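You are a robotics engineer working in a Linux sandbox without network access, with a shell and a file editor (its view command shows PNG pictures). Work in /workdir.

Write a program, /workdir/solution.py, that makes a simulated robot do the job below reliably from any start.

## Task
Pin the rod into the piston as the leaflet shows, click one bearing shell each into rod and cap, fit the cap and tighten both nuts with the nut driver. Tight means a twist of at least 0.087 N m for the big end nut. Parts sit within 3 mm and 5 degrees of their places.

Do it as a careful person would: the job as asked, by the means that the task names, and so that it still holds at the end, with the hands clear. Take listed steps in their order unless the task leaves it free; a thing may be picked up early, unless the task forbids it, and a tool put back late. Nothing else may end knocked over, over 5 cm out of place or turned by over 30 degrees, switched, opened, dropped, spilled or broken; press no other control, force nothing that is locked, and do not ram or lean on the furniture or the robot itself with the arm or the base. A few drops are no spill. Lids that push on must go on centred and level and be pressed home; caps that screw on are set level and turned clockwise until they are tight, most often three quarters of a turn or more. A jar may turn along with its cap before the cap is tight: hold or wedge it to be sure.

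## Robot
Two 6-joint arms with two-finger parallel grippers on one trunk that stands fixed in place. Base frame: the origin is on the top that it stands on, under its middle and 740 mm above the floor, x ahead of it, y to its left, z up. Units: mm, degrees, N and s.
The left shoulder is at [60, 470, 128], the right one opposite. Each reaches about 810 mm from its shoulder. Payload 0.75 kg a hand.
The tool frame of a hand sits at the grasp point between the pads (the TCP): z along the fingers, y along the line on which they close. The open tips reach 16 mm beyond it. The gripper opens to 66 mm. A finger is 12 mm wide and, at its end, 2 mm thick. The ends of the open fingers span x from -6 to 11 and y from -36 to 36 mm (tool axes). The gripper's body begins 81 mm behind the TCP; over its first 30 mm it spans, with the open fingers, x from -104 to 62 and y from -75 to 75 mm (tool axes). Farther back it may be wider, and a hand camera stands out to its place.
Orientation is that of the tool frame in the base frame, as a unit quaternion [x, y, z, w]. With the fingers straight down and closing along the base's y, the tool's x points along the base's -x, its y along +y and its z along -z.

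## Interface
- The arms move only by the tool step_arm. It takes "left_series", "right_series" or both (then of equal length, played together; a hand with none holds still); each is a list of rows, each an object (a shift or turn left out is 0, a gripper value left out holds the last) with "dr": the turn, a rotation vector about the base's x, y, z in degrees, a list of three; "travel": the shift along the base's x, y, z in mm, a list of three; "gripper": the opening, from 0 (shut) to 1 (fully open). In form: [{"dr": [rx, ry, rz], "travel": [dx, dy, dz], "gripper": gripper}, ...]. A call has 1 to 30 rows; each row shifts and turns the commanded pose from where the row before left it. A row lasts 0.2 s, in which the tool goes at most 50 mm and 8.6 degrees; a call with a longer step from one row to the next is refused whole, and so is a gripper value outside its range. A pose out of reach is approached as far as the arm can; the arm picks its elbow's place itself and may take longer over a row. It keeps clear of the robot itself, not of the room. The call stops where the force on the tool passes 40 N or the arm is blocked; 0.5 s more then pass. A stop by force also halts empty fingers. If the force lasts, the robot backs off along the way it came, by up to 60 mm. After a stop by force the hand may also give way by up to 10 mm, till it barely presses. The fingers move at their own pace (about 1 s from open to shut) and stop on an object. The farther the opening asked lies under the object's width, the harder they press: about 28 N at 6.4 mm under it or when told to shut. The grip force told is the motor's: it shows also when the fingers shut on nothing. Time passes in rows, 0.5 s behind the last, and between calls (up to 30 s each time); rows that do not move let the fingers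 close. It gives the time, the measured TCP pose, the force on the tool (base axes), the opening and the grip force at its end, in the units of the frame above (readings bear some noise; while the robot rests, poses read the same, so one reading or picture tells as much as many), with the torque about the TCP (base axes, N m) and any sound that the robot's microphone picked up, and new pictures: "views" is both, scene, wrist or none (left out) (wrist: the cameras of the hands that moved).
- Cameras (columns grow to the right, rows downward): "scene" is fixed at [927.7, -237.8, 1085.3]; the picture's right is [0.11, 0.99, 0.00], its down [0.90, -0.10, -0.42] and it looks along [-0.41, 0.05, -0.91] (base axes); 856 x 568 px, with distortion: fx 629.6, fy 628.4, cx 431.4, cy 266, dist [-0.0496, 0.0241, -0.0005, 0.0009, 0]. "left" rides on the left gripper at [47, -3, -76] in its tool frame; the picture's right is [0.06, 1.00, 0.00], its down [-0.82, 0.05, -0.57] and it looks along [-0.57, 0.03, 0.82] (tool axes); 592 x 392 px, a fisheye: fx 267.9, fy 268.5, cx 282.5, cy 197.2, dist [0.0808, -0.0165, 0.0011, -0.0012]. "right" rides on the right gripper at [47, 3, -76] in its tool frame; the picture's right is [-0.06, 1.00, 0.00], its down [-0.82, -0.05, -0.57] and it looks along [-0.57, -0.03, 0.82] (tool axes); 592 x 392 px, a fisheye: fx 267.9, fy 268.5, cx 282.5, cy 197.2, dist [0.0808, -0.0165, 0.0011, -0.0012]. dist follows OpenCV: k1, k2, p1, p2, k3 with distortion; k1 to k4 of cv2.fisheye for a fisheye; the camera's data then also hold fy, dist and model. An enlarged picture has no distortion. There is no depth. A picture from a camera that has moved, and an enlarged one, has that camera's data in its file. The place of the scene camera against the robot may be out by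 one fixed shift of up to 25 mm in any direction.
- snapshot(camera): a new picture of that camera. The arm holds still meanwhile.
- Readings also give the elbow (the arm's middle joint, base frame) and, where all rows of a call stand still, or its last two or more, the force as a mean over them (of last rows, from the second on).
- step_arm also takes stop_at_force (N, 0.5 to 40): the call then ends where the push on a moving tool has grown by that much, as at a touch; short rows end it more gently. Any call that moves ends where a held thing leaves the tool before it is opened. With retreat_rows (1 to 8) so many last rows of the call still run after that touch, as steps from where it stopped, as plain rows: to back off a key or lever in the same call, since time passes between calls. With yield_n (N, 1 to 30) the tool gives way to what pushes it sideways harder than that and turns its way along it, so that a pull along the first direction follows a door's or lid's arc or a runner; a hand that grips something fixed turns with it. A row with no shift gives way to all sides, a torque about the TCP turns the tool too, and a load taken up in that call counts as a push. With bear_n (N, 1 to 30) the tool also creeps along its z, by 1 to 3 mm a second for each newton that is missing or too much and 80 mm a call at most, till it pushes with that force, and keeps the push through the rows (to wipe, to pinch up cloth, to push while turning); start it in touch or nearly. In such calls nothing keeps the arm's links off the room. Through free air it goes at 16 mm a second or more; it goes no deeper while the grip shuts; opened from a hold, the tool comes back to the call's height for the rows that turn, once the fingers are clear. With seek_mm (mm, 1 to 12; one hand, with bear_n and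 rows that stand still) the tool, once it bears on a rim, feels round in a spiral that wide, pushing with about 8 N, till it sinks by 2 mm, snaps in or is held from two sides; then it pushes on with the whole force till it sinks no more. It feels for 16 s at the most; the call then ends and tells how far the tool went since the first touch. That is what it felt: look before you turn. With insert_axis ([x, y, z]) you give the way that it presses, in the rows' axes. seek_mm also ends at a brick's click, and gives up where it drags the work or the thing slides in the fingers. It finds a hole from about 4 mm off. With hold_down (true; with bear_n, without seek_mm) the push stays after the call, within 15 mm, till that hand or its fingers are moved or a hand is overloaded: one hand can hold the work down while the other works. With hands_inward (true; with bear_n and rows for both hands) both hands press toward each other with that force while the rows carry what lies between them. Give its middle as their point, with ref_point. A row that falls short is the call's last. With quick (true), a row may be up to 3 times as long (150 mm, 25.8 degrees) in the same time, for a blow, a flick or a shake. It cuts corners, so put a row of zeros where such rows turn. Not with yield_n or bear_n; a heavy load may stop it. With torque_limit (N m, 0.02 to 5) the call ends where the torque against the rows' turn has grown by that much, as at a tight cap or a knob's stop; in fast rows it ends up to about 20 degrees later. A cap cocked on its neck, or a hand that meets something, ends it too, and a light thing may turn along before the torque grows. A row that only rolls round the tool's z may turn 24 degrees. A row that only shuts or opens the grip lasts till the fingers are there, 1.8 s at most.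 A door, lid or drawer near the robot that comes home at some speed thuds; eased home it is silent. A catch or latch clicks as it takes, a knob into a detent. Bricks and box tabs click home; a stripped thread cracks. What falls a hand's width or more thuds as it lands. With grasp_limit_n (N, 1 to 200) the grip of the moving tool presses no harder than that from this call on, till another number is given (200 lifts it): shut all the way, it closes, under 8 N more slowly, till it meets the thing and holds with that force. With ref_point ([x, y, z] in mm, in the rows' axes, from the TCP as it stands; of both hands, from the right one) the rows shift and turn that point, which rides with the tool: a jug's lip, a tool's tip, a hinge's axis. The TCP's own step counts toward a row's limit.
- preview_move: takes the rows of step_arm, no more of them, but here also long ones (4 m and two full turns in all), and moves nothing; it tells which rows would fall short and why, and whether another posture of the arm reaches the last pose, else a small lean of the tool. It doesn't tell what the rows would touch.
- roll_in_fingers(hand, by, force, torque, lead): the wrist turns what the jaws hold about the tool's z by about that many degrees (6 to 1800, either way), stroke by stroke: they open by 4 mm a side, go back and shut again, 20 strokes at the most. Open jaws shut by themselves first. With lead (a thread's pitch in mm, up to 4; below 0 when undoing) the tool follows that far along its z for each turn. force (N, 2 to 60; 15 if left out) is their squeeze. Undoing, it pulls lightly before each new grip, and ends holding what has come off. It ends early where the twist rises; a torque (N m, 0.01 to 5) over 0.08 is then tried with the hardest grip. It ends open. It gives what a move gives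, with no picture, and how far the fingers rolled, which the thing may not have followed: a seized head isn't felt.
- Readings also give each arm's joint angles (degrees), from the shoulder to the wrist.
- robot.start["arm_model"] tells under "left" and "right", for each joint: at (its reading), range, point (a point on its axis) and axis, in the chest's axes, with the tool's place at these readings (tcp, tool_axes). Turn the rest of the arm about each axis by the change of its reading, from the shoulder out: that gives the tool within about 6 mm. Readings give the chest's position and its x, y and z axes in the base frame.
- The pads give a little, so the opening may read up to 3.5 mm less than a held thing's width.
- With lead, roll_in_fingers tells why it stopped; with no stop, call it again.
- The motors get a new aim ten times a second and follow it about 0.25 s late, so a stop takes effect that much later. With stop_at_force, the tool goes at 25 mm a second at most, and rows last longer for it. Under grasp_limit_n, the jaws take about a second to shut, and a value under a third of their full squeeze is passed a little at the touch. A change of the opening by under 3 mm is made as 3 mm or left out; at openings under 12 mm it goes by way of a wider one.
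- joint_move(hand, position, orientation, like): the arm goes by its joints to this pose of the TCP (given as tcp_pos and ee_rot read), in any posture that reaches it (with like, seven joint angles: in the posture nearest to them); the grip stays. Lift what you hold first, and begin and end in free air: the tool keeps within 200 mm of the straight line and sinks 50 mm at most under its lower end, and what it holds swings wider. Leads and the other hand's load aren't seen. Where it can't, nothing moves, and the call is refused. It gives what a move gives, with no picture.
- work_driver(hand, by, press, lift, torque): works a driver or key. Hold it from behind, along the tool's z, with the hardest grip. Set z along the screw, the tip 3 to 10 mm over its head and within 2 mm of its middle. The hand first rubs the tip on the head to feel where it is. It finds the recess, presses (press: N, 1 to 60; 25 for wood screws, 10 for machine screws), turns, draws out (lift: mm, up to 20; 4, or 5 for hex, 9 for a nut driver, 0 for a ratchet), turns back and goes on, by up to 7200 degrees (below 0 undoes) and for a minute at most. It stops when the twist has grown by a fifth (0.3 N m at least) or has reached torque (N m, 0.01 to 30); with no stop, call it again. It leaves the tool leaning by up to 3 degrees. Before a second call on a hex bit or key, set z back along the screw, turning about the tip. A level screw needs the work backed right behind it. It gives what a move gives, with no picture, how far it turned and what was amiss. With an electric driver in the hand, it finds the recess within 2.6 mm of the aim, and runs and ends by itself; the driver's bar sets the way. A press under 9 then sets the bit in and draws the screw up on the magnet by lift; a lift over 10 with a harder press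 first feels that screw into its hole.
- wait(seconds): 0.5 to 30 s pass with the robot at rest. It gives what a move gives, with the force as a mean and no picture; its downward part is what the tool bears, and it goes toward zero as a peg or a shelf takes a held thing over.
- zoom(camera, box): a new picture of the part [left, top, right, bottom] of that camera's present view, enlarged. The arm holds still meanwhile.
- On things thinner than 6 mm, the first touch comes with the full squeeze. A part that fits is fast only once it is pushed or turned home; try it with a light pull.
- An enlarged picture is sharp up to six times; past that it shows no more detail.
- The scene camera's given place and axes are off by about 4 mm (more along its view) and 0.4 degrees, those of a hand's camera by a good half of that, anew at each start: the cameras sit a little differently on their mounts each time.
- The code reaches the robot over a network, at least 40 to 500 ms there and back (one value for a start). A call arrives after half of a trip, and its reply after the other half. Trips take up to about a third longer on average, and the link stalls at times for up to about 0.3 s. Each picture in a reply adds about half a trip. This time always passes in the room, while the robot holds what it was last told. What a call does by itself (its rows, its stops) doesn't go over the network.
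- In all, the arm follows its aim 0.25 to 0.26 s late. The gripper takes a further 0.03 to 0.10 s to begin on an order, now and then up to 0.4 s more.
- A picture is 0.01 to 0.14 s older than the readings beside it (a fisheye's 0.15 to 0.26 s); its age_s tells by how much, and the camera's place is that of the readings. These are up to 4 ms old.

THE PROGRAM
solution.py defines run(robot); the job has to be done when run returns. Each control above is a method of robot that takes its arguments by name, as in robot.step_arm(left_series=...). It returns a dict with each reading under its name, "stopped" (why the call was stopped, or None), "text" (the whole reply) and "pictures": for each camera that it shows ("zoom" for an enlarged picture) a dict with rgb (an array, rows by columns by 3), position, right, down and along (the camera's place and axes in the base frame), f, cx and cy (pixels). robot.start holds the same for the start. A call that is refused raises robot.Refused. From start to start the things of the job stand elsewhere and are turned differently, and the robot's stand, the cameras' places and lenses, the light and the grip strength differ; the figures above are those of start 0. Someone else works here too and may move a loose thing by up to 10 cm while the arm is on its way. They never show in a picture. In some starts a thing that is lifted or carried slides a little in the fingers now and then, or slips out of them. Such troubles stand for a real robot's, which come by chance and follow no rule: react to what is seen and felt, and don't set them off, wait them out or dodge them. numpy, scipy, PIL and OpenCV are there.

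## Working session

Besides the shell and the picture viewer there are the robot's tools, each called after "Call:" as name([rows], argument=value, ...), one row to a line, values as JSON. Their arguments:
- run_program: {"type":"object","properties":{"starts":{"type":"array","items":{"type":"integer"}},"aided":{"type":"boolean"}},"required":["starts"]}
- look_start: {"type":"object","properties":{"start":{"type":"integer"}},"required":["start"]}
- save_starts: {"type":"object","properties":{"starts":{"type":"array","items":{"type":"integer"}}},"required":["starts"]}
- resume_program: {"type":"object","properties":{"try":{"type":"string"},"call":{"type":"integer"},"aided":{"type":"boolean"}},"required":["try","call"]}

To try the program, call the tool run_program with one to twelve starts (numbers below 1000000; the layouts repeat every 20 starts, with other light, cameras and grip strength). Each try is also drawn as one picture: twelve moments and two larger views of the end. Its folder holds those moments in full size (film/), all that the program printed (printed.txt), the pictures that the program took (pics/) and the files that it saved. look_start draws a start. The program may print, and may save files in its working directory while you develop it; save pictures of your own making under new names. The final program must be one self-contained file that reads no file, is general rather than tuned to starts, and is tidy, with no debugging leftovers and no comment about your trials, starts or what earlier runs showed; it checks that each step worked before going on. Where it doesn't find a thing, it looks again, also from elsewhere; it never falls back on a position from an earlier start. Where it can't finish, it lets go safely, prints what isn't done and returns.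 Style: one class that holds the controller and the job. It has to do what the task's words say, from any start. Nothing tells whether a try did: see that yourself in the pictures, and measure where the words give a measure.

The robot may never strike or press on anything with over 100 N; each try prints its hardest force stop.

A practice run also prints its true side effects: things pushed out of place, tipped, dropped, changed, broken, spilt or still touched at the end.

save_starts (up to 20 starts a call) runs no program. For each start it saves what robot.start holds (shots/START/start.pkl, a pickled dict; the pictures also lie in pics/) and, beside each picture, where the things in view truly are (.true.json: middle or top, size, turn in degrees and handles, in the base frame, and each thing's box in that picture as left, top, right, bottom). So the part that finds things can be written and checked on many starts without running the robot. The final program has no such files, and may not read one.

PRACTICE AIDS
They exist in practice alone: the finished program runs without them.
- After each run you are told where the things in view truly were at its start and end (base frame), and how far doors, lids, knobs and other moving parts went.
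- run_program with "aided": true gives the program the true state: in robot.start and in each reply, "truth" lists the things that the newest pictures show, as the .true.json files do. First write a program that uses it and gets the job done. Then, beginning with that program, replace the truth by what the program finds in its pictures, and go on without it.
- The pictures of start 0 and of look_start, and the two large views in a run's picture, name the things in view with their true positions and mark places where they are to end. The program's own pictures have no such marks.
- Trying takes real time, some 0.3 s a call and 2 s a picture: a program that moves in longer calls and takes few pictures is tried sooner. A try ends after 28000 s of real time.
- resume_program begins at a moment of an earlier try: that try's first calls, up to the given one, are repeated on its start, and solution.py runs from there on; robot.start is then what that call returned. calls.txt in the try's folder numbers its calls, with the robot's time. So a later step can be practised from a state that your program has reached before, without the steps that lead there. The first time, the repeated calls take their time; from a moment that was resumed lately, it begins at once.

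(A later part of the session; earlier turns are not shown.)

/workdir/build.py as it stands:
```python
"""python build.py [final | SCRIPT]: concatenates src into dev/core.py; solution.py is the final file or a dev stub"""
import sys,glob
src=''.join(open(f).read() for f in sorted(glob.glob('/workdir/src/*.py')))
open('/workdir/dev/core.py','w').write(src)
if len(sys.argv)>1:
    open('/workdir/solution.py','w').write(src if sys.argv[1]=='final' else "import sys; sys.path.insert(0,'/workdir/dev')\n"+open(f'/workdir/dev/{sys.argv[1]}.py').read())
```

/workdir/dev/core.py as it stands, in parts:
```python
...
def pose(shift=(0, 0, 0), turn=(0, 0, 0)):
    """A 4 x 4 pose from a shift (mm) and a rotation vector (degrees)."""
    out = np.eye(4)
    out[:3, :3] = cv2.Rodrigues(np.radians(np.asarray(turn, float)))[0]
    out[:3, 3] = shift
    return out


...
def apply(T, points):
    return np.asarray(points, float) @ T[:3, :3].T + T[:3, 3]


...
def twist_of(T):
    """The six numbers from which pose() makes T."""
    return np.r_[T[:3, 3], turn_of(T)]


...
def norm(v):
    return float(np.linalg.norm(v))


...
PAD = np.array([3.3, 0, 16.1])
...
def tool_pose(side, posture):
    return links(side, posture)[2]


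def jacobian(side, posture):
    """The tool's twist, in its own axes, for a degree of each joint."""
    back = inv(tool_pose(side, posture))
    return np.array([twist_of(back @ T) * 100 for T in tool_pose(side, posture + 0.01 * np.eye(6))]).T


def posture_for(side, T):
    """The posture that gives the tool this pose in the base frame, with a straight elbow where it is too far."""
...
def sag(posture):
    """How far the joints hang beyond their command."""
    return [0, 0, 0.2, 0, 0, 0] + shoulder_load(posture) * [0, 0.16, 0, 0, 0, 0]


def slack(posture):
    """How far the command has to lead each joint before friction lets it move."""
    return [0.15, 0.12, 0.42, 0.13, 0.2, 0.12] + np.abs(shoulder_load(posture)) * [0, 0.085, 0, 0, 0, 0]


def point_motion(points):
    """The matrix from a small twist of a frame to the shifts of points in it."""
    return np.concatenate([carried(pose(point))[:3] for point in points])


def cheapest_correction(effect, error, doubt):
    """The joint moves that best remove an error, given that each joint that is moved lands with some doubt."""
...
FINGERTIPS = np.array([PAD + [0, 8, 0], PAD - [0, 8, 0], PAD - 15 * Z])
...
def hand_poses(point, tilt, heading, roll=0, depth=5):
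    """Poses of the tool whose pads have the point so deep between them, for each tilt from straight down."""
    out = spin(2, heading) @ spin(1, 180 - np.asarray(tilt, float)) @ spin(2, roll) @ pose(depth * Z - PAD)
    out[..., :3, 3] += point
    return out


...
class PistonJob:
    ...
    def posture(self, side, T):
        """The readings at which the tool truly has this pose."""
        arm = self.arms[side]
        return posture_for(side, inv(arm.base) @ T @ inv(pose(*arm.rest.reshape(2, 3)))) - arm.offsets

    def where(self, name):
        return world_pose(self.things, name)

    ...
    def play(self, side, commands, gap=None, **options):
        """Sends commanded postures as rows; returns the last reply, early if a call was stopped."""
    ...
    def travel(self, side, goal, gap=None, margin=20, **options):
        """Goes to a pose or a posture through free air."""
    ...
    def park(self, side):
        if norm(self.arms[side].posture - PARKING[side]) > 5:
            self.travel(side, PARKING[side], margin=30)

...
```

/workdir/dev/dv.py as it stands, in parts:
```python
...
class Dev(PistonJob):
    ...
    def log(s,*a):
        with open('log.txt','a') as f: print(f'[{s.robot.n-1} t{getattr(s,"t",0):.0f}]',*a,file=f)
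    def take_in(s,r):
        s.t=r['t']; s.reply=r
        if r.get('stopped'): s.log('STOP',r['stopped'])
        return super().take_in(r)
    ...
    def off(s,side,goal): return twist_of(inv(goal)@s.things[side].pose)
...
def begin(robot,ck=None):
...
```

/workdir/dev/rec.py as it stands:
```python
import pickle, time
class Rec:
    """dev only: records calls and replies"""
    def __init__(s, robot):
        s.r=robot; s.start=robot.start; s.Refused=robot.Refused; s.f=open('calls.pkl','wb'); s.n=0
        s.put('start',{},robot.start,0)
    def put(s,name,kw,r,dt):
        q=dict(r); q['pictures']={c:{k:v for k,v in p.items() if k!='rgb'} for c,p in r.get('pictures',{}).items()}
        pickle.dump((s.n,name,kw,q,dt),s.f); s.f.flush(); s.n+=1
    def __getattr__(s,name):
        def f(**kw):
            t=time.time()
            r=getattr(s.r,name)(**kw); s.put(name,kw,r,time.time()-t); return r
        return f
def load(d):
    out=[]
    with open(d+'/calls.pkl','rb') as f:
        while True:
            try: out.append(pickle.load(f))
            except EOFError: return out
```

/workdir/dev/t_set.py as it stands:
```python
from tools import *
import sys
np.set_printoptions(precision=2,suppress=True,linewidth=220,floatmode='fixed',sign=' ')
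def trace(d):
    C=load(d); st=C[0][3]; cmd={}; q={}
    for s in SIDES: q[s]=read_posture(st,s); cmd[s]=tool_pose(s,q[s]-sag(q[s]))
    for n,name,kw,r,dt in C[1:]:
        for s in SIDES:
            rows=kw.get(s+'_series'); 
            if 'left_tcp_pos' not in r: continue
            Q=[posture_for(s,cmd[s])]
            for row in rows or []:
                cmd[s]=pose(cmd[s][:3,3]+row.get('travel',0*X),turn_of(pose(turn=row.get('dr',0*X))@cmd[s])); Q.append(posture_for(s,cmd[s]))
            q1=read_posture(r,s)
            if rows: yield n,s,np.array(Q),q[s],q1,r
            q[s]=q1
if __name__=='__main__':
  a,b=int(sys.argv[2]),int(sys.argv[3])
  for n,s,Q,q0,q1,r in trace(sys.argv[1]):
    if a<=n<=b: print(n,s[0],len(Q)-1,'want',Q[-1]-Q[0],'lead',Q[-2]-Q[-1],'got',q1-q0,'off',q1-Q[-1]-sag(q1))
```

```bash
cd /workdir/dev; cat ../runs/008_start0/solution.py | tail -22; cat > t_set3.py <<'E'
from t_set import *
T=[x for x in trace('../runs/008_start0') if x[1]=='right'][-84:]
for k in range(7):
    print()
    for n,s,Q,q0,q1,r in T[12*k:12*k+12]:
        if k in (1,2,4,6): print(n,len(Q)-1,'want',Q[-1]-Q[0],'got',q1-q0,'tcp',twist_of(tool_pose(s,q1)@inv(tool_pose(s,q0)))[3:],(tool_pose(s,q1)-tool_pose(s,q0))[:3,3])
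E
python t_set3.py
```

```text
from kin import *
def tp(p,tilt,az,roll=0):
    T=pose(p); T[:3,:3]=spin('z',az)@spin('y',180-tilt)@spin('z',roll); return T
def run(robot):
    robot=Rec(robot); H=('left','right')
    cmd={h:toolpose(robot.start,h) for h in H}; qc={h:ik(h,cmd[h],qread(robot.start,h)) for h in H}
    def go(q,n=None,pad=0):
        n=n or int(max(np.abs((q[h]-qc[h])/[3,3,3,6,6,6]).max() for h in H))+1
        kw={}
        for h in H:
            rows=[]
            for k in range(n):
                T=fk(h,qc[h]+(q[h]-qc[h])*(k+1)/n); rows.append({'travel':list(T[:3,3]-cmd[h][:3,3]),'dr':list(turn_of(T@inv(cmd[h])))}); cmd[h]=T
            kw[h+'_series']=rows+[{}]*pad; qc[h]=q[h].copy()
        return robot.step_arm(**kw)
    def to(l,r): go({'left':ik('left',l,qc['left']),'right':ik('right',r,qc['right'])})
    to(tp((400,220,280),10,-20),tp((450,-620,300),10,0))
    to(tp((480,230,170),20,-30),tp((560,-300,170),25,0)); q0={h:qc[h].copy() for h in H}
    for size,n in ((0.04,20),(0.1,10),(0.3,1),(0.3,5),(0.6,1),(0.6,3),(1.5,1)):
        robot.step_arm(left_series=[{'travel':[0,-12,0]}],right_series=[{'travel':[0,-12,0]}])
        robot.step_arm(left_series=[{'travel':[0,4,0]}],right_series=[{'travel':[0,4,0]}])
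        for k in range(10): robot.step_arm(left_series=[{'travel':[0,size,0]}]*n,right_series=[{'travel':[0,size,0]}]*n)


15 1 want [-1.43 -0.90  1.35  0.59 -0.73 -1.51] got [-1.25  0.00  0.92  0.36 -0.70 -1.11] tcp [-0.18  0.37 -0.16] [  1.53 -10.16  -5.28]
16 1 want [ 0.48  0.29 -0.44 -0.20  0.24  0.51] got [ 0.31 -0.01  0.03  0.04  0.05  0.24] tcp [ 0.11  0.08  0.07] [-1.15  2.68 -0.22]
17 10 want [ 0.12  0.07 -0.11 -0.05  0.06  0.13] got [ 0.17 -0.05 -0.04 -0.14  0.06  0.26] tcp [-0.01 -0.08 -0.05] [-0.32  1.06  0.69]
18 10 want [ 0.12  0.08 -0.11 -0.05  0.06  0.13] got [ 0.16 -0.00 -0.12 -0.08  0.07  0.13] tcp [ 0.00 -0.08  0.04] [-0.09  1.24  0.72]
19 10 want [ 0.12  0.08 -0.11 -0.05  0.06  0.13] got [ 0.15 -0.03 -0.08 -0.02 -0.01  0.17] tcp [ 0.10 -0.12 -0.01] [-0.06  1.34  0.84]
20 10 want [ 0.12  0.08 -0.11 -0.05  0.06  0.13] got [ 0.14  0.02 -0.12 -0.09  0.22  0.22] tcp [-0.04  0.07 -0.09] [-0.45  0.82  0.37]
21 10 want [ 0.12  0.08 -0.11 -0.05  0.06  0.12] got [ 0.13 -0.02 -0.21 -0.07  0.06  0.12] tcp [ 0.04 -0.19  0.02] [ 0.31  1.16  1.53]
22 10 want [ 0.12  0.08 -0.12 -0.05  0.06  0.12] got [ 0.11  0.04 -0.08 -0.01  0.05  0.10] tcp [ 0.03 -0.00  0.01] [-0.11  1.01  0.15]
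23 10 want [ 0.12  0.08 -0.12 -0.05  0.06  0.12] got [ 0.05  0.02 -0.06 -0.07  0.01  0.08] tcp [-0.03 -0.05 -0.01] [ 0.16  0.28  0.23]
24 10 want [ 0.12  0.08 -0.12 -0.05  0.06  0.12] got [ 0.15 -0.01 -0.35 -0.04  0.22  0.11] tcp [ 0.06 -0.15  0.01] [ 0.28  1.40  2.12]
25 10 want [ 0.12  0.08 -0.12 -0.05  0.06  0.12] got [ 0.11  0.06 -0.06 -0.05 -0.03  0.16] tcp [ 0.03 -0.05 -0.03] [ 0.11  0.92 -0.03]
26 10 want [ 0.12  0.08 -0.12 -0.05  0.06  0.12] got [ 0.07  0.02  0.00 -0.04  0.03  0.09] tcp [-0.02  0.03 -0.02] [-0.23  0.45 -0.23]

27 1 want [-1.43 -0.91  1.37  0.58 -0.74 -1.50] got [-0.99 -0.03  0.69  0.34 -0.45 -1.17] tcp [-0.23  0.36  0.10] [ 1.04 -8.05 -3.85]
28 1 want [ 0.48  0.30 -0.44 -0.20  0.24  0.51] got [ 0.09 -0.02  0.22  0.06 -0.06  0.15] tcp [ 0.07  0.15 -0.05] [-0.97  0.70 -1.15]
29 1 want [ 0.04  0.02 -0.03 -0.01  0.02  0.04] got [ 0.03 -0.02 -0.01 -0.01  0.01  0.02] tcp [-0.00 -0.01  0.02] [-0.11  0.23  0.18]
30 1 want [ 0.04  0.02 -0.03 -0.01  0.02  0.04] got [ 0.11  0.00 -0.03 -0.01  0.06  0.10] tcp [ 0.01  0.02  0.01] [-0.34  0.87  0.11]
31 1 want [ 0.04  0.02 -0.03 -0.01  0.02  0.04] got [ 0.00 -0.02  0.00 -0.02 -0.02  0.00] tcp [ 0.00 -0.05  0.01] [ 0.05  0.01  0.23]
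32 1 want [ 0.04  0.02 -0.03 -0.01  0.02  0.04] got [ 0.01  0.02 -0.06  0.00  0.03 -0.00] tcp [ 0.01 -0.01  0.00] [ 0.13  0.11  0.20]
33 1 want [ 0.04  0.02 -0.03 -0.01  0.02  0.04] got [ 0.09  0.02 -0.03 -0.06  0.00  0.16] tcp [ 0.02 -0.04 -0.05] [-0.05  0.65  0.09]
34 1 want [ 0.04  0.02 -0.03 -0.01  0.02  0.04] got [-0.02 -0.02 -0.06  0.02 -0.01 -0.01] tcp [ 0.05 -0.07 -0.02] [ 0.28 -0.03  0.54]
35 1 want [ 0.04  0.02 -0.03 -0.01  0.02  0.04] got [ 0.01 -0.01 -0.01  0.00  0.01  0.00] tcp [ 0.01 -0.02  0.01] [-0.01  0.09  0.18]
36 1 want [ 0.04  0.02 -0.03 -0.01  0.02  0.04] got [ 0.05  0.00 -0.07 -0.00  0.10 -0.04] tcp [-0.03  0.02  0.07] [-0.15  0.41  0.32]
37 1 want [ 0.04  0.02 -0.03 -0.01  0.02  0.04] got [ 0.02  0.01 -0.06  0.00 -0.01  0.00] tcp [ 0.02 -0.05  0.01] [ 0.20  0.25  0.26]
38 1 want [ 0.04  0.02 -0.03 -0.01  0.02  0.04] got [ 0.01  0.03 -0.09  0.00  0.08 -0.00] tcp [-0.01  0.02 -0.01] [ 0.09  0.10  0.23]


51 1 want [-1.42 -0.92  1.39  0.58 -0.75 -1.49] got [-0.97 -0.00  0.42  0.41 -0.15 -1.19] tcp [-0.21  0.42  0.08] [ 1.12 -7.73 -2.74]
52 1 want [ 0.48  0.30 -0.45 -0.20  0.24  0.50] got [ 0.10 -0.03  0.09 -0.04 -0.11  0.22] tcp [ 0.07 -0.06 -0.07] [-0.26  0.78 -0.19]
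53 1 want [ 0.07  0.05 -0.07 -0.03  0.04  0.07] got [ 0.03 -0.00 -0.00  0.01  0.00  0.01] tcp [ 0.01  0.00  0.02] [-0.09  0.27 -0.00]
54 1 want [ 0.07  0.05 -0.07 -0.03  0.04  0.07] got [ 0.10 -0.01 -0.00 -0.02  0.01  0.10] tcp [ 0.02 -0.01  0.01] [-0.30  0.80  0.08]
55 1 want [ 0.07  0.05 -0.07 -0.03  0.04  0.07] got [ 0.01  0.00 -0.00  0.00 -0.00  0.00] tcp [ 0.00 -0.00  0.01] [-0.01  0.09 -0.00]
56 1 want [ 0.07  0.05 -0.07 -0.03  0.04  0.07] got [ 0.04 -0.01 -0.01  0.01  0.07  0.01] tcp [-0.01  0.05  0.01] [-0.28  0.27  0.03]
57 1 want [ 0.07  0.05 -0.07 -0.03  0.04  0.07] got [ 0.14  0.04 -0.06 -0.10  0.03  0.19] tcp [-0.02 -0.03 -0.02] [-0.11  0.96  0.02]
58 1 want [ 0.07  0.05 -0.07 -0.03  0.04  0.07] got [ 0.11  0.01 -0.02 -0.01  0.00  0.10] tcp [ 0.03 -0.02  0.02] [-0.23  0.97  0.08]
59 1 want [ 0.07  0.05 -0.07 -0.03  0.04  0.07] got [ 0.01 -0.00 -0.01  0.00  0.00  0.00] tcp [ 0.01 -0.01  0.01] [-0.01  0.09  0.09]
60 1 want [ 0.07  0.05 -0.07 -0.03  0.04  0.07] got [ 0.03 -0.00 -0.00 -0.07  0.00  0.08] tcp [-0.03 -0.03 -0.03] [-0.01  0.10  0.09]
61 1 want [ 0.07  0.05 -0.07 -0.03  0.04  0.07] got [ 0.01  0.00 -0.02  0.00 -0.00  0.00] tcp [ 0.01 -0.02  0.00] [ 0.07  0.08  0.09]
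62 1 want [ 0.07  0.05 -0.07 -0.03  0.04  0.07] got [ 0.02  0.01 -0.05  0.03  0.02  0.01] tcp [ 0.04 -0.00  0.00] [ 0.04  0.29  0.13]


75 1 want [-1.40 -0.97  1.46  0.55 -0.78 -1.45] got [-1.05  0.00  0.53  0.32 -0.23 -1.20] tcp [-0.31  0.42  0.03] [ 1.45 -8.73 -3.34]
76 1 want [ 0.47  0.32 -0.47 -0.19  0.25  0.49] got [ 0.21 -0.04  0.06  0.01 -0.02  0.31] tcp [ 0.13  0.00 -0.07] [-0.81  1.78 -0.02]
77 1 want [ 0.18  0.12 -0.18 -0.07  0.10  0.18] got [ 0.02 -0.00  0.00  0.00  0.00  0.01] tcp [ 0.01  0.00  0.01] [-0.09  0.18 -0.00]
78 1 want [ 0.18  0.12 -0.18 -0.07  0.10  0.18] got [ 0.10  0.01  0.02 -0.01  0.04  0.04] tcp [-0.02  0.05  0.05] [-0.43  0.73 -0.23]
79 1 want [ 0.17  0.12 -0.18 -0.07  0.10  0.18] got [ 0.21 -0.02 -0.23 -0.08  0.07  0.21] tcp [ 0.08 -0.20  0.02] [ 0.10  1.89  1.61]
80 1 want [ 0.17  0.12 -0.19 -0.07  0.10  0.18] got [ 0.16  0.03 -0.08 -0.10  0.03  0.19] tcp [-0.00 -0.07 -0.01] [-0.13  1.22  0.29]
81 1 want [ 0.17  0.12 -0.19 -0.07  0.10  0.18] got [ 0.18  0.11 -0.33 -0.06  0.08  0.24] tcp [ 0.10 -0.17 -0.04] [ 0.58  1.85  1.12]
82 1 want [ 0.17  0.13 -0.19 -0.07  0.10  0.18] got [ 0.14  0.11 -0.29 -0.06  0.20  0.11] tcp [-0.02 -0.01  0.00] [ 0.21  1.18  0.61]
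83 1 want [ 0.17  0.13 -0.19 -0.07  0.10  0.18] got [ 0.15  0.12 -0.11 -0.04 -0.00  0.18] tcp [ 0.03 -0.01 -0.01] [ 0.05  1.42 -0.40]
84 1 want [ 0.17  0.13 -0.19 -0.07  0.10  0.17] got [ 0.14  0.10 -0.25 -0.06  0.21  0.11] tcp [-0.04  0.03 -0.00] [-0.00  1.11  0.44]
85 1 want [ 0.17  0.13 -0.20 -0.07  0.10  0.17] got [ 0.32  0.03 -0.04 -0.09 -0.00  0.33] tcp [ 0.05 -0.05  0.04] [-0.72  2.64  0.03]
86 1 want [ 0.17  0.13 -0.20 -0.06  0.10  0.17] got [ 0.15  0.20 -0.09 -0.11  0.02  0.25] tcp [-0.05  0.07 -0.07] [ 0.10  1.15 -1.18]
```

```bash
cd /workdir; cat > dev/x2.py <<'E'
from dv import *
def jm(J,side,q):
    T=tool_pose(side,q); like=np.insert(q*([-1,1,1,-1,1,-1] if side=='left' else 1),2,0)
    r=J.robot.joint_move(hand=side,position=T[:3,3].tolist(),orientation=Rotation.from_matrix(T[:3,:3]).as_quat().tolist(),like=like.tolist())
    J.take_in(r); J.arms[side].command=T; return r
def run(robot):
    J=begin(robot,'/workdir/runs/012_start0/ck_cal.pkl'); side='right'; a=J.arms[side]
    J.travel(side,hand_poses((0,-100,240),55,45)); q0=posture_for(side,a.command); J.log('q0',q0)
    d=np.array([1,2,-1.5,1.5,1.5,1.5])
    for k in range(12):
        q=q0+d*(k%2); r=jm(J,side,q); J.log('jm',k%2,a.posture-q-sag(q),J.reply[side+'_tcp_pos'])
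    for k in range(14):
        q=q0+d*(1+0.03*(k+1)); r=jm(J,side,q); J.log('inc',a.posture-q-sag(q),J.reply[side+'_tcp_pos'])
    for k in range(3):
        J.play(side,[q]*5); J.log('zero',a.posture-q-sag(q),J.reply[side+'_tcp_pos'])
E
python build.py x2
```

```text
(no output)
```

Call:
resume_program(try="012_start0", call=21)

```text
start 0: the program ran to its end; ended at 104 s after 30 calls; force stops 0; side effects: none; picture: runs/014_start0/film.png
truly, at the start (base frame, mm): forged piston rod middle [485.0, -130.0, 100.0], turned 90.0 degrees; wrist pin middle [615.0, -120.0, 35.0], turned 90.0 degrees; big end cap middle [485.0, 190.0, 34.0], turned 90.0 degrees; bearing shell middle [615.0, -240.0, 35.0], turned 90.0 degrees; bearing shell middle [515.0, -240.0, 35.0], turned 90.0 degrees; big end nut middle [395.0, 108.0, 20.0], turned 117.0 degrees; big end nut middle [457.0, 264.0, 20.0], turned -54.0 degrees; mailer leaflet middle [233.0, -860.0, 173.0], turned 90.0 degrees; piston leaflet middle [243.0, -34.0, 133.0], turned 90.0 degrees; stubby nut driver middle [575.0, 310.0, 64.0], turned 90.0 degrees; piston parts board middle [535.0, 30.0, 81.0], turned 90.0 degrees; slipper piston middle [555.0, 30.0, 41.0], turned 90.0 degrees; cylinder head leaflet middle [27.0, -860.0, 173.0], turned 90.0 degrees
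truly, at the end (base frame, mm): forged piston rod middle [485.0, -130.0, 100.0], turned 90.0 degrees; wrist pin middle [615.0, -120.0, 35.0], turned 90.0 degrees; big end cap middle [485.0, 190.0, 34.0], turned 90.0 degrees; bearing shell middle [615.0, -240.0, 35.0], turned 90.0 degrees; bearing shell middle [515.0, -240.0, 35.0], turned 90.0 degrees; big end nut middle [395.0, 108.0, 20.0], turned 117.0 degrees; big end nut middle [457.0, 264.0, 20.0], turned -54.0 degrees; slipper piston middle [555.0, 30.0, 41.0], turned 90.0 degrees; piston parts board middle [535.0, 30.0, 81.0], turned 90.0 degrees; piston leaflet middle [243.0, -34.0, 133.0], turned 90.0 degrees; stubby nut driver middle [575.0, 310.0, 64.0], turned 90.0 degrees
```

```bash
cd /workdir; cut -c1-200 runs/014_start0/log.txt
```

```text
[22 t68] q0 [ 37.97  19.48  73.34  11.1   28.91 -12.74]
[23 t69] jm 0 [-0.3  -0.02  0.3   0.44  0.39 -0.52] [544.6, -71.3, 253.8]
[24 t70] jm 1 [-0.01 -0.99  0.7  -0.6   0.1   0.25] [536.4, -57.7, 247.8]
[25 t71] jm 0 [ 0.08  0.86 -0.01  0.2   0.22 -0.05] [544.5, -66.6, 247.1]
[26 t73] jm 1 [-0.15 -0.91  0.46  0.02  0.29 -0.24] [537.1, -57.6, 248.5]
[27 t74] jm 0 [ 0.16  1.   -0.49 -0.09  0.8   0.35] [544.3, -65.9, 247.6]
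[28 t75] jm 1 [-0.17 -0.89  0.37 -0.1   0.48 -0.26] [537.1, -58.0, 248.5]
[29 t76] jm 0 [0.1  0.81 0.   0.11 0.21 0.09] [544.4, -66.6, 247.5]
[30 t77] jm 1 [-0.15 -1.06  0.76  0.02  0.08 -0.37] [536.7, -58.2, 248.4]
[31 t78] jm 0 [ 0.22  0.94 -0.32 -0.35  0.62  0.5 ] [544.1, -65.8, 247.4]
[32 t80] jm 1 [-0.06 -1.13  0.95 -0.49 -0.21  0.34] [536.7, -58.2, 248.3]
[33 t81] jm 0 [ 0.12  0.86 -0.23 -0.1   0.7   0.26] [544.1, -66.7, 247.5]
[34 t82] jm 1 [-0.18 -0.98  0.7   0.38  0.01 -0.38] [536.8, -57.7, 248.3]
[35 t83] inc [-0.2  -1.03  0.72  0.48 -0.01 -0.5 ] [536.7, -57.4, 248.4]
[36 t84] inc [-0.23 -1.07  0.75  0.43 -0.06 -0.54] [536.8, -57.3, 248.4]
[37 t85] inc [-0.28 -0.95  0.75  0.39 -0.13 -0.6 ] [537.2, -57.2, 246.7]
[38 t86] inc [-0.23 -0.91  0.69  0.23  0.02 -0.14] [536.8, -56.6, 245.9]
[39 t88] inc [-0.27 -0.96  0.7   0.2   0.   -0.18] [536.9, -56.5, 246.0]
[40 t89] inc [-0.19 -1.03  0.72  0.01 -0.04 -0.12] [536.2, -55.8, 246.2]
[41 t90] inc [-0.15 -1.07  0.73 -0.18 -0.11  0.04] [536.0, -55.3, 246.2]
[42 t91] inc [-0.14 -0.95  0.75 -0.26 -0.18 -0.  ] [536.2, -54.7, 244.5]
[43 t92] inc [-0.12 -0.94  0.57 -0.35 -0.03  0.37] [536.0, -54.1, 245.0]
[44 t93] inc [-0.15 -0.99  0.6  -0.4  -0.09  0.33] [536.1, -54.0, 245.0]
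[45 t94] inc [-0.08 -0.99  0.58 -0.5  -0.07  0.39] [535.5, -53.0, 244.8]
[46 t95] inc [-0.1  -1.03  0.62  0.4  -0.06 -0.5 ] [534.4, -51.7, 244.7]
[47 t97] inc [-0.12 -0.95  0.59  0.42  0.01 -0.62] [534.3, -51.4, 243.5]
[48 t98] inc [-0.13 -0.97  0.56  0.28 -0.   -0.57] [534.3, -51.3, 243.5]
[49 t100] zero [-0.14 -0.95  0.55  0.28 -0.01 -0.57] [534.5, -51.3, 243.4]
[50 t102] zero [-0.12 -0.94  0.53  0.28 -0.02 -0.56] [534.5, -51.1, 243.4]
[51 t103] zero [-0.12 -0.9   0.48  0.27 -0.   -0.56] [534.6, -51.0, 243.4]
```

```bash
cd /workdir; cat > dev/x2.py <<'E'
from dv import *
def jm(J,side,q):
    T=tool_pose(side,q); like=np.insert(q*([-1,1,1,-1,1,-1] if side=='left' else 1),2,0)
    r=J.robot.joint_move(hand=side,position=T[:3,3].tolist(),orientation=Rotation.from_matrix(T[:3,:3]).as_quat().tolist(),like=like.tolist())
    J.take_in(r); J.arms[side].command=T; return r
def run(robot):
    J=begin(robot,'/workdir/runs/012_start0/ck_cal.pkl'); out=[]
    for side,T0 in (('right',hand_poses((0,-31,240),55,35)),('left',hand_poses((-70,160,100),45,-30))):
      a=J.arms[side]; J.travel(side,T0); jm(J,side,posture_for(side,a.command)); J.log('q',a.posture)
      for mode in ('A','A2','B','Ball','Aall'):
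        dice=np.random.default_rng(1); c=np.zeros(6); E=[]; t0=J.t
        for k in range(16):
            if k%2==0: goal=pose(dice.normal(size=3)*1.0)@T0
            err=J.posture(side,goal)-a.posture
            eff=point_motion(FINGERTIPS)@jacobian(side,a.posture); eff=np.r_[eff,jacobian(side,a.posture)[3:]*0.6]
            mv=err if 'all' in mode else cheapest_correction(eff,err,lambda m:0.03+0.05*np.abs(m))
            s=np.sign(mv); q=a.posture+mv; c0=posture_for(side,a.command)
            cmd=np.where(s!=0,q-sag(q)+c+s*slack(q),c0)
            if mode[0]=='B': jm(J,side,cmd)
            else:
                d=norm((tool_pose(side,cmd)-a.command)[:3,3]); n=1 if mode=='A2' else int(d/1.5)+1
                J.play(side,[*np.linspace(c0,cmd,n+1)[1:],cmd])
            c+=0.3*(q-a.posture)*(s!=0)
            E.append(np.r_[apply(J.things[side].pose,PAD)-apply(goal,PAD),J.off(side,goal)[3:]]); out.append((side,mode,k,mv,cmd,a.posture.copy(),q))
        E=np.array(E); J.log(side,mode,'rms first',np.sqrt((E[2::2]**2).mean(0)),'second',np.sqrt((E[3::2]**2).mean(0)),'median',np.median(np.linalg.norm(E[2:,:3],axis=1)).round(2),'c',c,f'{(J.t-t0)/16:.1f}s')
      J.park(side)
    pickle.dump(out,open('out.pkl','wb'))
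E
python build.py x2
```

```text
(no output)
```

Call:
resume_program(try="012_start0", call=21)

```text
start 0: the program ran to its end; ended at 355 s after 166 calls; force stops 0; side effects: none; picture: runs/015_start0/film.png
truly, at the start (base frame, mm): forged piston rod middle [485.0, -130.0, 100.0], turned 90.0 degrees; wrist pin middle [615.0, -120.0, 35.0], turned 90.0 degrees; big end cap middle [485.0, 190.0, 34.0], turned 90.0 degrees; bearing shell middle [615.0, -240.0, 35.0], turned 90.0 degrees; bearing shell middle [515.0, -240.0, 35.0], turned 90.0 degrees; big end nut middle [395.0, 108.0, 20.0], turned 117.0 degrees; big end nut middle [457.0, 264.0, 20.0], turned -54.0 degrees; mailer leaflet middle [233.0, -860.0, 173.0], turned 90.0 degrees; piston leaflet middle [243.0, -34.0, 133.0], turned 90.0 degrees; stubby nut driver middle [575.0, 310.0, 64.0], turned 90.0 degrees; piston parts board middle [535.0, 30.0, 81.0], turned 90.0 degrees; slipper piston middle [555.0, 30.0, 41.0], turned 90.0 degrees; cylinder head leaflet middle [27.0, -860.0, 173.0], turned 90.0 degrees
truly, at the end (base frame, mm): forged piston rod middle [485.0, -130.0, 100.0], turned 90.0 degrees; wrist pin middle [615.0, -120.0, 35.0], turned 90.0 degrees; big end cap middle [485.0, 190.0, 34.0], turned 90.0 degrees; bearing shell middle [615.0, -240.0, 35.0], turned 90.0 degrees; bearing shell middle [515.0, -240.0, 35.0], turned 90.0 degrees; big end nut middle [395.0, 108.0, 20.0], turned 117.0 degrees; big end nut middle [457.0, 264.0, 20.0], turned -54.0 degrees; stubby nut driver middle [575.0, 310.0, 64.0], turned 90.0 degrees; piston leaflet middle [243.0, -34.0, 133.0], turned 90.0 degrees
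```

```bash
cd /workdir; cut -c1-220 runs/015_start0/log.txt
```

```text
[23 t70] q [ 47.29  31.86  55.63 -16.46  37.39  20.93]
[39 t109] right A rms first [0.68 0.85 2.87 0.9  0.6  0.11] second [1.05 0.62 1.82 0.82 0.61 0.21] median 2.3 c [ 0.    0.06 -0.08 -0.02 -0.31 -0.12] 2.5s
[55 t131] right A2 rms first [0.67 1.16 1.65 1.17 0.66 0.14] second [0.7  0.35 1.3  0.95 0.83 0.3 ] median 1.79 c [ 0.   -0.13 -0.25 -0.09 -0.15  0.04] 1.3s
[71 t149] right B rms first [0.36 0.89 1.85 1.04 0.6  0.14] second [0.38 0.98 1.34 1.1  0.53 0.15] median 1.79 c [ 0.    0.08 -0.14 -0.27 -0.31  0.12] 1.2s
[87 t168] right Ball rms first [0.63 0.59 0.83 0.21 0.23 0.12] second [0.48 0.75 1.81 0.19 0.16 0.18] median 1.18 c [ 0.01  0.07 -0.14 -0.28 -0.31  0.28] 1.2s
[103 t221] right Aall rms first [0.67 0.96 3.76 0.13 0.43 0.14] second [1.13 1.15 3.98 0.19 0.53 0.2 ] median 3.48 c [ 0.02  0.18 -0.34  0.04 -0.23 -0.03] 3.3s
[106 t232] q [-36.58   9.38 113.39  22.5   13.5  -26.91]
[122 t257] left A rms first [0.6  0.6  0.87 0.22 0.31 0.18] second [0.52 0.58 0.36 0.2  0.24 0.27] median 1.06 c [ 0.   -0.08  0.   -0.32 -0.19  0.14] 1.6s
[138 t278] left A2 rms first [0.69 0.63 1.27 0.27 0.42 0.2 ] second [0.7  0.53 0.84 0.2  0.44 0.23] median 1.13 c [ 0.    0.06  0.    0.82 -0.19 -0.89] 1.3s
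[154 t296] left B rms first [0.97 0.79 1.03 0.35 0.43 0.21] second [0.63 0.66 0.88 0.25 0.41 0.18] median 1.22 c [ 0.    0.05  0.    0.42 -0.15 -0.45] 1.1s
[170 t315] left Ball rms first [0.49 0.57 0.57 0.14 0.19 0.24] second [0.56 0.64 0.71 0.12 0.16 0.36] median 0.82 c [ 0.02  0.03 -0.21  0.47 -0.31 -0.55] 1.2s
[186 t351] left Aall rms first [0.76 1.02 0.92 0.11 0.19 0.14] second [0.49 0.83 0.84 0.13 0.17 0.14] median 1.31 c [ 0.05  0.13 -0.24 -0.01 -0.25  0.06] 2.2s
```

```bash
cd /workdir/dev; cat > t_set4.py <<'E'
from t_set import *
O=pickle.load(open('../runs/015_start0/out.pkl','rb'))
for i,(side,mode,k,mv,cmd,q1,q) in enumerate(O):
    if side=='right' and mode in('A2','Ball','Aall') and k>1: print(mode,k,'mv',mv,'dcmd',cmd-O[i-1][4],'got',q1-O[i-1][5],'off',q1-cmd-sag(q1))
E
python t_set4.py
```

```text
A2 2 mv [ 0.00 -0.21  0.00  0.63  0.19 -0.52] dcmd [ 0.00 -1.98 -0.01  0.95  0.66 -0.79] got [-0.00 -0.07 -0.66  1.23  1.07 -0.98] off [-0.01  1.06 -0.14  0.55  0.72 -0.39]
A2 3 mv [ 0.00  0.00  0.26 -0.32 -0.41  0.13] dcmd [ 0.00  0.01  0.48 -0.15 -0.19  0.04] got [-0.01 -0.02 -0.04 -0.39 -0.11  0.09] off [-0.02  1.02 -0.66  0.31  0.80 -0.35]
A2 4 mv [ 0.00  0.18  0.00 -0.15  0.00  0.20] dcmd [-0.00  2.07 -0.00 -0.21  0.00  0.17] got [-0.00  0.25  0.35 -0.34 -0.32  0.41] off [-0.02 -0.80 -0.31  0.19  0.48 -0.11]
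A2 5 mv [ 0.00 -0.20  0.00  0.00 -0.12  0.00] dcmd [-0.00 -1.98  0.02 -0.00 -0.23  0.00] got [ 0.01  0.06 -0.06 -0.55 -0.18  0.49] off [-0.00  1.24 -0.40 -0.36  0.53  0.38]
A2 6 mv [ 0.00 -0.20  0.00 -0.04  0.10  0.00] dcmd [-0.00 -0.02 -0.00 -0.71  0.46 -0.00] got [ 0.01 -0.08  0.07 -0.56  0.32  0.13] off [ 0.01  1.18 -0.33 -0.21  0.39  0.51]
A2 7 mv [ 0.00  0.00 -0.39  0.66  0.18 -0.29] dcmd [-0.00  0.01 -1.10  0.55  0.33  0.24] got [-0.02 -0.21 -0.28  1.08  0.11 -0.63] off [-0.00  0.97  0.49  0.31  0.16 -0.36]
A2 8 mv [-0.00  0.00  0.29  0.00  0.00  0.00] dcmd [-0.00  0.00  1.20  0.01  0.01 -0.01] got [ 0.00 -0.29  0.92 -0.51 -0.22  0.44] off [ 0.00  0.68  0.20 -0.20 -0.06  0.09]
A2 9 mv [ 0.00  0.00  0.21  0.00 -0.85  0.08] dcmd [ 0.01 -0.00  0.65 -0.01 -1.53  0.53] got [ 0.06 -0.03  0.17 -0.07 -0.79  0.86] off [ 0.06  0.65 -0.27 -0.26  0.68  0.42]
A2 10 mv [ 0.00  0.18  0.00 -0.92 -0.38  0.08] dcmd [ 0.01  1.56 -0.02 -1.46 -0.33  0.63] got [-0.02  0.01  0.38 -1.60 -0.68  0.50] off [ 0.03 -0.90  0.13 -0.40  0.32  0.29]
A2 11 mv [ 0.00  0.00  0.00  0.51 -0.07 -0.20] dcmd [ 0.01  0.00 -0.01  0.30 -0.28 -0.15] got [ 0.01 -0.01  0.07  0.81 -0.47 -0.30] off [ 0.03 -0.91  0.21  0.12  0.13  0.14]
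A2 12 mv [ 0.00  0.00 -0.38  0.39  1.09 -0.50] dcmd [ 0.00 -0.01 -0.77  0.60  1.20 -0.57] got [ 0.00 -0.00 -0.04  0.31  0.87 -0.39] off [ 0.02 -0.90  0.93 -0.17 -0.20  0.32]
A2 13 mv [ 0.00  0.00 -0.35  0.16  0.23 -0.22] dcmd [-0.01 -0.00 -0.11  0.11  0.08 -0.14] got [ 0.00  0.05 -0.49  0.08  0.26 -0.09] off [ 0.03 -0.85  0.56 -0.20 -0.01  0.37]
A2 14 mv [ 0.00  0.00  0.17  0.06 -0.70 -0.09] dcmd [-0.00 -0.00  0.91  0.00 -1.08  0.00] got [ 0.03 -0.00  0.24  0.12 -0.59 -0.30] off [ 0.07 -0.85 -0.12 -0.08  0.47  0.07]
A2 15 mv [ 0.00  0.00  0.00 -0.36 -0.22  0.47] dcmd [-0.00 -0.01 -0.00 -0.58 -0.14  0.56] got [-0.02  0.02  0.15 -0.07 -0.37 -0.00] off [ 0.05 -0.82  0.04  0.42  0.25 -0.49]
Ball 2 mv [ 0.11 -0.28  0.65 -0.21 -0.41  0.15] dcmd [ 0.43 -2.11  1.36 -0.49 -0.21  0.49] got [-0.01 -0.36  0.93  0.16 -0.37 -0.32] off [-0.24  0.82 -0.15  0.42  0.43 -0.50]
Ball 3 mv [ 0.13  0.08 -0.28 -0.37 -0.04  0.48] dcmd [ 0.04  1.85 -0.92 -0.11 -0.01  0.14] got [ 0.06  0.01 -0.37 -0.26 -0.14  0.40] off [-0.22 -1.03  0.40  0.27  0.31 -0.25]
Ball 4 mv [-0.02  0.15 -0.02  0.01  0.11 -0.07] dcmd [-0.37  0.10 -0.08  0.35  0.44 -0.37] got [ 0.01  0.08 -0.04  0.20  0.53 -0.27] off [ 0.16 -1.04  0.44  0.12  0.40 -0.15]
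Ball 5 mv [-0.03  0.07  0.02 -0.19 -0.42  0.20] dcmd [-0.01  0.02  0.85 -0.32 -0.53  0.30] got [-0.02  0.16  0.37 -0.02 -0.71 -0.00] off [ 0.14 -0.90 -0.04  0.42  0.21 -0.45]
Ball 6 mv [-0.12 -0.05 -0.45 -0.01  0.32  0.00] dcmd [-0.11 -1.82 -1.05  0.11  0.52 -0.14] got [-0.01 -0.00 -0.55 -0.31  0.64  0.38] off [ 0.24  0.91  0.46  0.01  0.34  0.07]
Ball 7 mv [-0.10 -0.05  0.10  0.29 -0.32 -0.38] dcmd [-0.03 -0.01  0.87  0.35 -0.50 -0.35] got [-0.07 -0.12  0.30  0.41 -0.54 -0.67] off [ 0.20  0.80 -0.11  0.07  0.29 -0.25]
Ball 8 mv [ 0.04 -0.16  0.40 -0.32 -0.11  0.56] dcmd [ 0.36 -0.21  0.54 -0.50 -0.26  0.59] got [-0.04 -0.12  0.40 -0.21 -0.11  0.47] off [-0.21  0.88 -0.25  0.36  0.44 -0.38]
Ball 9 mv [ 0.08 -0.03 -0.00 -0.11  0.00  0.09] dcmd [ 0.03 -0.01 -0.84 -0.03  0.40  0.03] got [ 0.03 -0.11  0.07 -0.37  0.08  0.33] off [-0.20  0.79  0.66  0.02  0.12 -0.07]
Ball 10 mv [-0.04  0.36 -0.59  0.45  0.12 -0.49] dcmd [-0.38  2.13 -0.54  0.53  0.18 -0.56] got [-0.00  0.31 -0.73  0.39  0.50 -0.24] off [ 0.17 -1.03  0.47 -0.12  0.44  0.25]
Ball 11 mv [-0.04  0.04  0.14  0.06 -0.37 -0.25] dcmd [-0.01  0.01  0.88  0.02 -0.51 -0.07] got [-0.01  0.10  0.60  0.19 -1.02 -0.59] off [ 0.18 -0.95  0.19  0.05 -0.07 -0.27]
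Ball 12 mv [ 0.06 -0.36 -0.00 -0.29  0.52  0.55] dcmd [ 0.38 -2.15 -0.52 -0.46  0.47  0.55] got [ 0.09 -0.15 -0.47 -0.59  1.15  0.86] off [-0.11  1.06  0.24 -0.08  0.60  0.04]
Ball 13 mv [-0.03 -0.22  0.47  0.30 -0.62 -0.30] dcmd [-0.31 -0.06  0.98  0.35 -0.59 -0.33] got [-0.00 -0.25  0.48 -0.05 -0.83  0.04] off [ 0.19  0.88 -0.25 -0.47  0.36  0.41]
Ball 14 mv [ 0.05  0.44 -0.90  0.42  0.69 -0.44] dcmd [ 0.37  2.24 -1.73  0.17  0.94 -0.19] got [-0.02  0.32 -0.89  1.13  0.68 -0.98] off [-0.19 -1.05  0.59  0.48  0.09 -0.38]
Ball 15 mv [ 0.07  0.12 -0.01 -0.71  0.01  0.55] dcmd [ 0.02  0.04 -0.00 -0.47  0.00  0.40] got [ 0.00  0.07 -0.09 -0.17  0.04 -0.01] off [-0.21 -1.02  0.50  0.79  0.13 -0.79]
Aall 2 mv [ 0.18 -0.24  1.08 -0.31 -1.05  0.26] dcmd [ 0.45 -0.26  1.49 -0.52 -0.81  0.52] got [ 0.06 -0.81  1.45 -0.32 -1.26  0.35] off [-0.28  0.44 -0.02  0.05  0.17  0.13]
Aall 3 mv [ 0.12  0.57 -0.37  0.01  0.21 -0.09] dcmd [ 0.04  2.00 -0.95  0.26  0.46 -0.27] got [ 0.25  0.43 -0.21  0.43  0.36 -0.72] off [-0.07 -1.13  0.72  0.21  0.06 -0.32]
Aall 4 mv [-0.21  0.21 -0.27 -0.30 -0.14  0.48] dcmd [-0.42  0.11 -0.16 -0.27 -0.43  0.28] got [-0.29  0.40 -0.78  0.06 -0.14  0.16] off [ 0.07 -0.85  0.10  0.53  0.35 -0.44]
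Aall 5 mv [ 0.08 -0.19  0.51 -0.36  0.01  0.31] dcmd [ 0.32 -1.89  0.99 -0.11  0.40  0.09] got [ 0.07 -0.13  0.77 -0.37  0.48  0.13] off [-0.18  0.91 -0.12  0.27  0.43 -0.40]
Aall 6 mv [-0.11 -0.02 -0.37  0.17 -0.44 -0.01] dcmd [-0.41  0.03 -1.03  0.42 -0.51 -0.38] got [-0.04 -0.40 -0.43 -0.12 -0.80  0.36] off [ 0.19  0.48  0.48 -0.27  0.13  0.34]
Aall 7 mv [-0.06  0.39  0.06  0.29  0.36 -0.38] dcmd [-0.02  1.95  0.86  0.09  0.51 -0.11] got [-0.11  0.16  1.24  0.21  0.25 -0.39] off [ 0.10 -1.31  0.86 -0.15 -0.13  0.07]
Aall 8 mv [ 0.12 -0.00 -0.58 -0.13 -0.21  0.28] dcmd [ 0.38 -1.99 -0.60 -0.44 -0.69  0.51] got [ 0.10  0.13 -1.58 -0.00 -0.00 -0.00] off [-0.19  0.81 -0.12  0.29  0.57 -0.44]
Aall 9 mv [ 0.02 -0.14  0.99 -0.12 -0.21  0.28] dcmd [ 0.00 -0.04  1.14 -0.04 -0.06  0.08] got [ 0.04 -0.32  1.65 -0.22 -0.64  0.57] off [-0.15  0.54  0.39  0.11 -0.01  0.05]
Aall 10 mv [-0.12  0.47 -1.17  0.29  0.62 -0.54] dcmd [-0.40  2.16 -1.55  0.48  0.73 -0.58] got [-0.21  0.51 -1.09  0.64  0.53 -0.76] off [ 0.04 -1.12  0.85  0.27 -0.21 -0.13]
Aall 11 mv [ 0.09 -0.05 -0.08 -0.35  0.10  0.21] dcmd [ 0.33 -1.85 -0.02 -0.37  0.03  0.30] got [ 0.18 -0.09 -0.65 -0.83  0.39  0.66] off [-0.11  0.64  0.22 -0.19  0.16  0.23]
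Aall 12 mv [ 0.01 -0.27  1.03  0.31 -0.42 -0.24] dcmd [ 0.07 -0.29  1.47  0.24 -0.61 -0.17] got [-0.01 -0.35  1.41  0.38 -0.83 -0.48] off [-0.19  0.59  0.16 -0.04 -0.06 -0.08]
Aall 13 mv [ 0.02  0.08 -0.38 -0.07  0.41  0.24] dcmd [ 0.00  1.85 -0.95 -0.28  0.52  0.31] got [ 0.04  0.31 -0.77  0.00  1.01  0.09] off [-0.16 -0.96  0.34  0.24  0.42 -0.31]
Aall 14 mv [ 0.06  0.18 -0.49 -0.01 -0.12  0.06] dcmd [ 0.07  0.34 -0.77  0.04 -0.10 -0.05] got [ 0.04  0.27 -0.64 -0.26 -0.03  0.28] off [-0.19 -1.03  0.47 -0.06  0.49  0.01]
Aall 15 mv [ 0.02 -0.10  0.15  0.25 -0.09 -0.22] dcmd [ 0.01 -1.86  0.88  0.33 -0.03 -0.30] got [ 0.04 -0.12  0.78  0.17 -0.07 -0.07] off [-0.16  0.71  0.37 -0.22  0.44  0.25]
```

```bash
cd /workdir; cat > dev/x2.py <<'E'
from dv import *
def run(robot):
    J=begin(robot,'/workdir/runs/012_start0/ck_cal.pkl'); side='right'; a=J.arms[side]
    J.travel(side,hand_poses((0,-31,240),55,35)); q0=posture_for(side,a.command); J.log('q0',q0)
    d=np.array([1,2,-1.5,1.5,1.5,1.5])
    for name,o in (('yield',dict(yield_n=30)),('torque',dict(torque_limit=5)),('quick',dict(quick=True))):
        for k in range(8):
            q=q0+d*(k%2); r=J.play(side,np.linspace(posture_for(side,a.command),q,5)[1:],**o); J.log(name,k%2,a.posture-q-sag(q),J.reply[side+'_tcp_pos'])
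        if name=='yield': J.log(r['text'][:100],r['text'][-300:])
        for k in range(10):
            q=q0+d*(1+0.03*(k+1)); J.play(side,[q],**o); J.log('inc',a.posture-q-sag(q),J.reply[side+'_tcp_pos'])
E
python build.py x2
```

```text
(no output)
```

Call:
resume_program(try="012_start0", call=21)

```text
start 0: the program ran to its end; ended at 144 s after 55 calls; force stops 0; side effects: none; picture: runs/016_start0/film.png
truly, at the start (base frame, mm): forged piston rod middle [485.0, -130.0, 100.0], turned 90.0 degrees; wrist pin middle [615.0, -120.0, 35.0], turned 90.0 degrees; big end cap middle [485.0, 190.0, 34.0], turned 90.0 degrees; bearing shell middle [615.0, -240.0, 35.0], turned 90.0 degrees; bearing shell middle [515.0, -240.0, 35.0], turned 90.0 degrees; big end nut middle [395.0, 108.0, 20.0], turned 117.0 degrees; big end nut middle [457.0, 264.0, 20.0], turned -54.0 degrees; mailer leaflet middle [233.0, -860.0, 173.0], turned 90.0 degrees; piston leaflet middle [243.0, -34.0, 133.0], turned 90.0 degrees; stubby nut driver middle [575.0, 310.0, 64.0], turned 90.0 degrees; piston parts board middle [535.0, 30.0, 81.0], turned 90.0 degrees; slipper piston middle [555.0, 30.0, 41.0], turned 90.0 degrees; cylinder head leaflet middle [27.0, -860.0, 173.0], turned 90.0 degrees
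truly, at the end (base frame, mm): forged piston rod middle [485.0, -130.0, 100.0], turned 90.0 degrees; wrist pin middle [615.0, -120.0, 35.0], turned 90.0 degrees; big end cap middle [485.0, 190.0, 34.0], turned 90.0 degrees; bearing shell middle [615.0, -240.0, 35.0], turned 90.0 degrees; bearing shell middle [515.0, -240.0, 35.0], turned 90.0 degrees; big end nut middle [457.0, 264.0, 20.0], turned -54.0 degrees; slipper piston middle [555.0, 30.0, 41.0], turned 90.0 degrees; piston parts board middle [535.0, 30.0, 81.0], turned 90.0 degrees; piston leaflet middle [243.0, -34.0, 133.0], turned 90.0 degrees; stubby nut driver middle [575.0, 310.0, 64.0], turned 90.0 degrees
```

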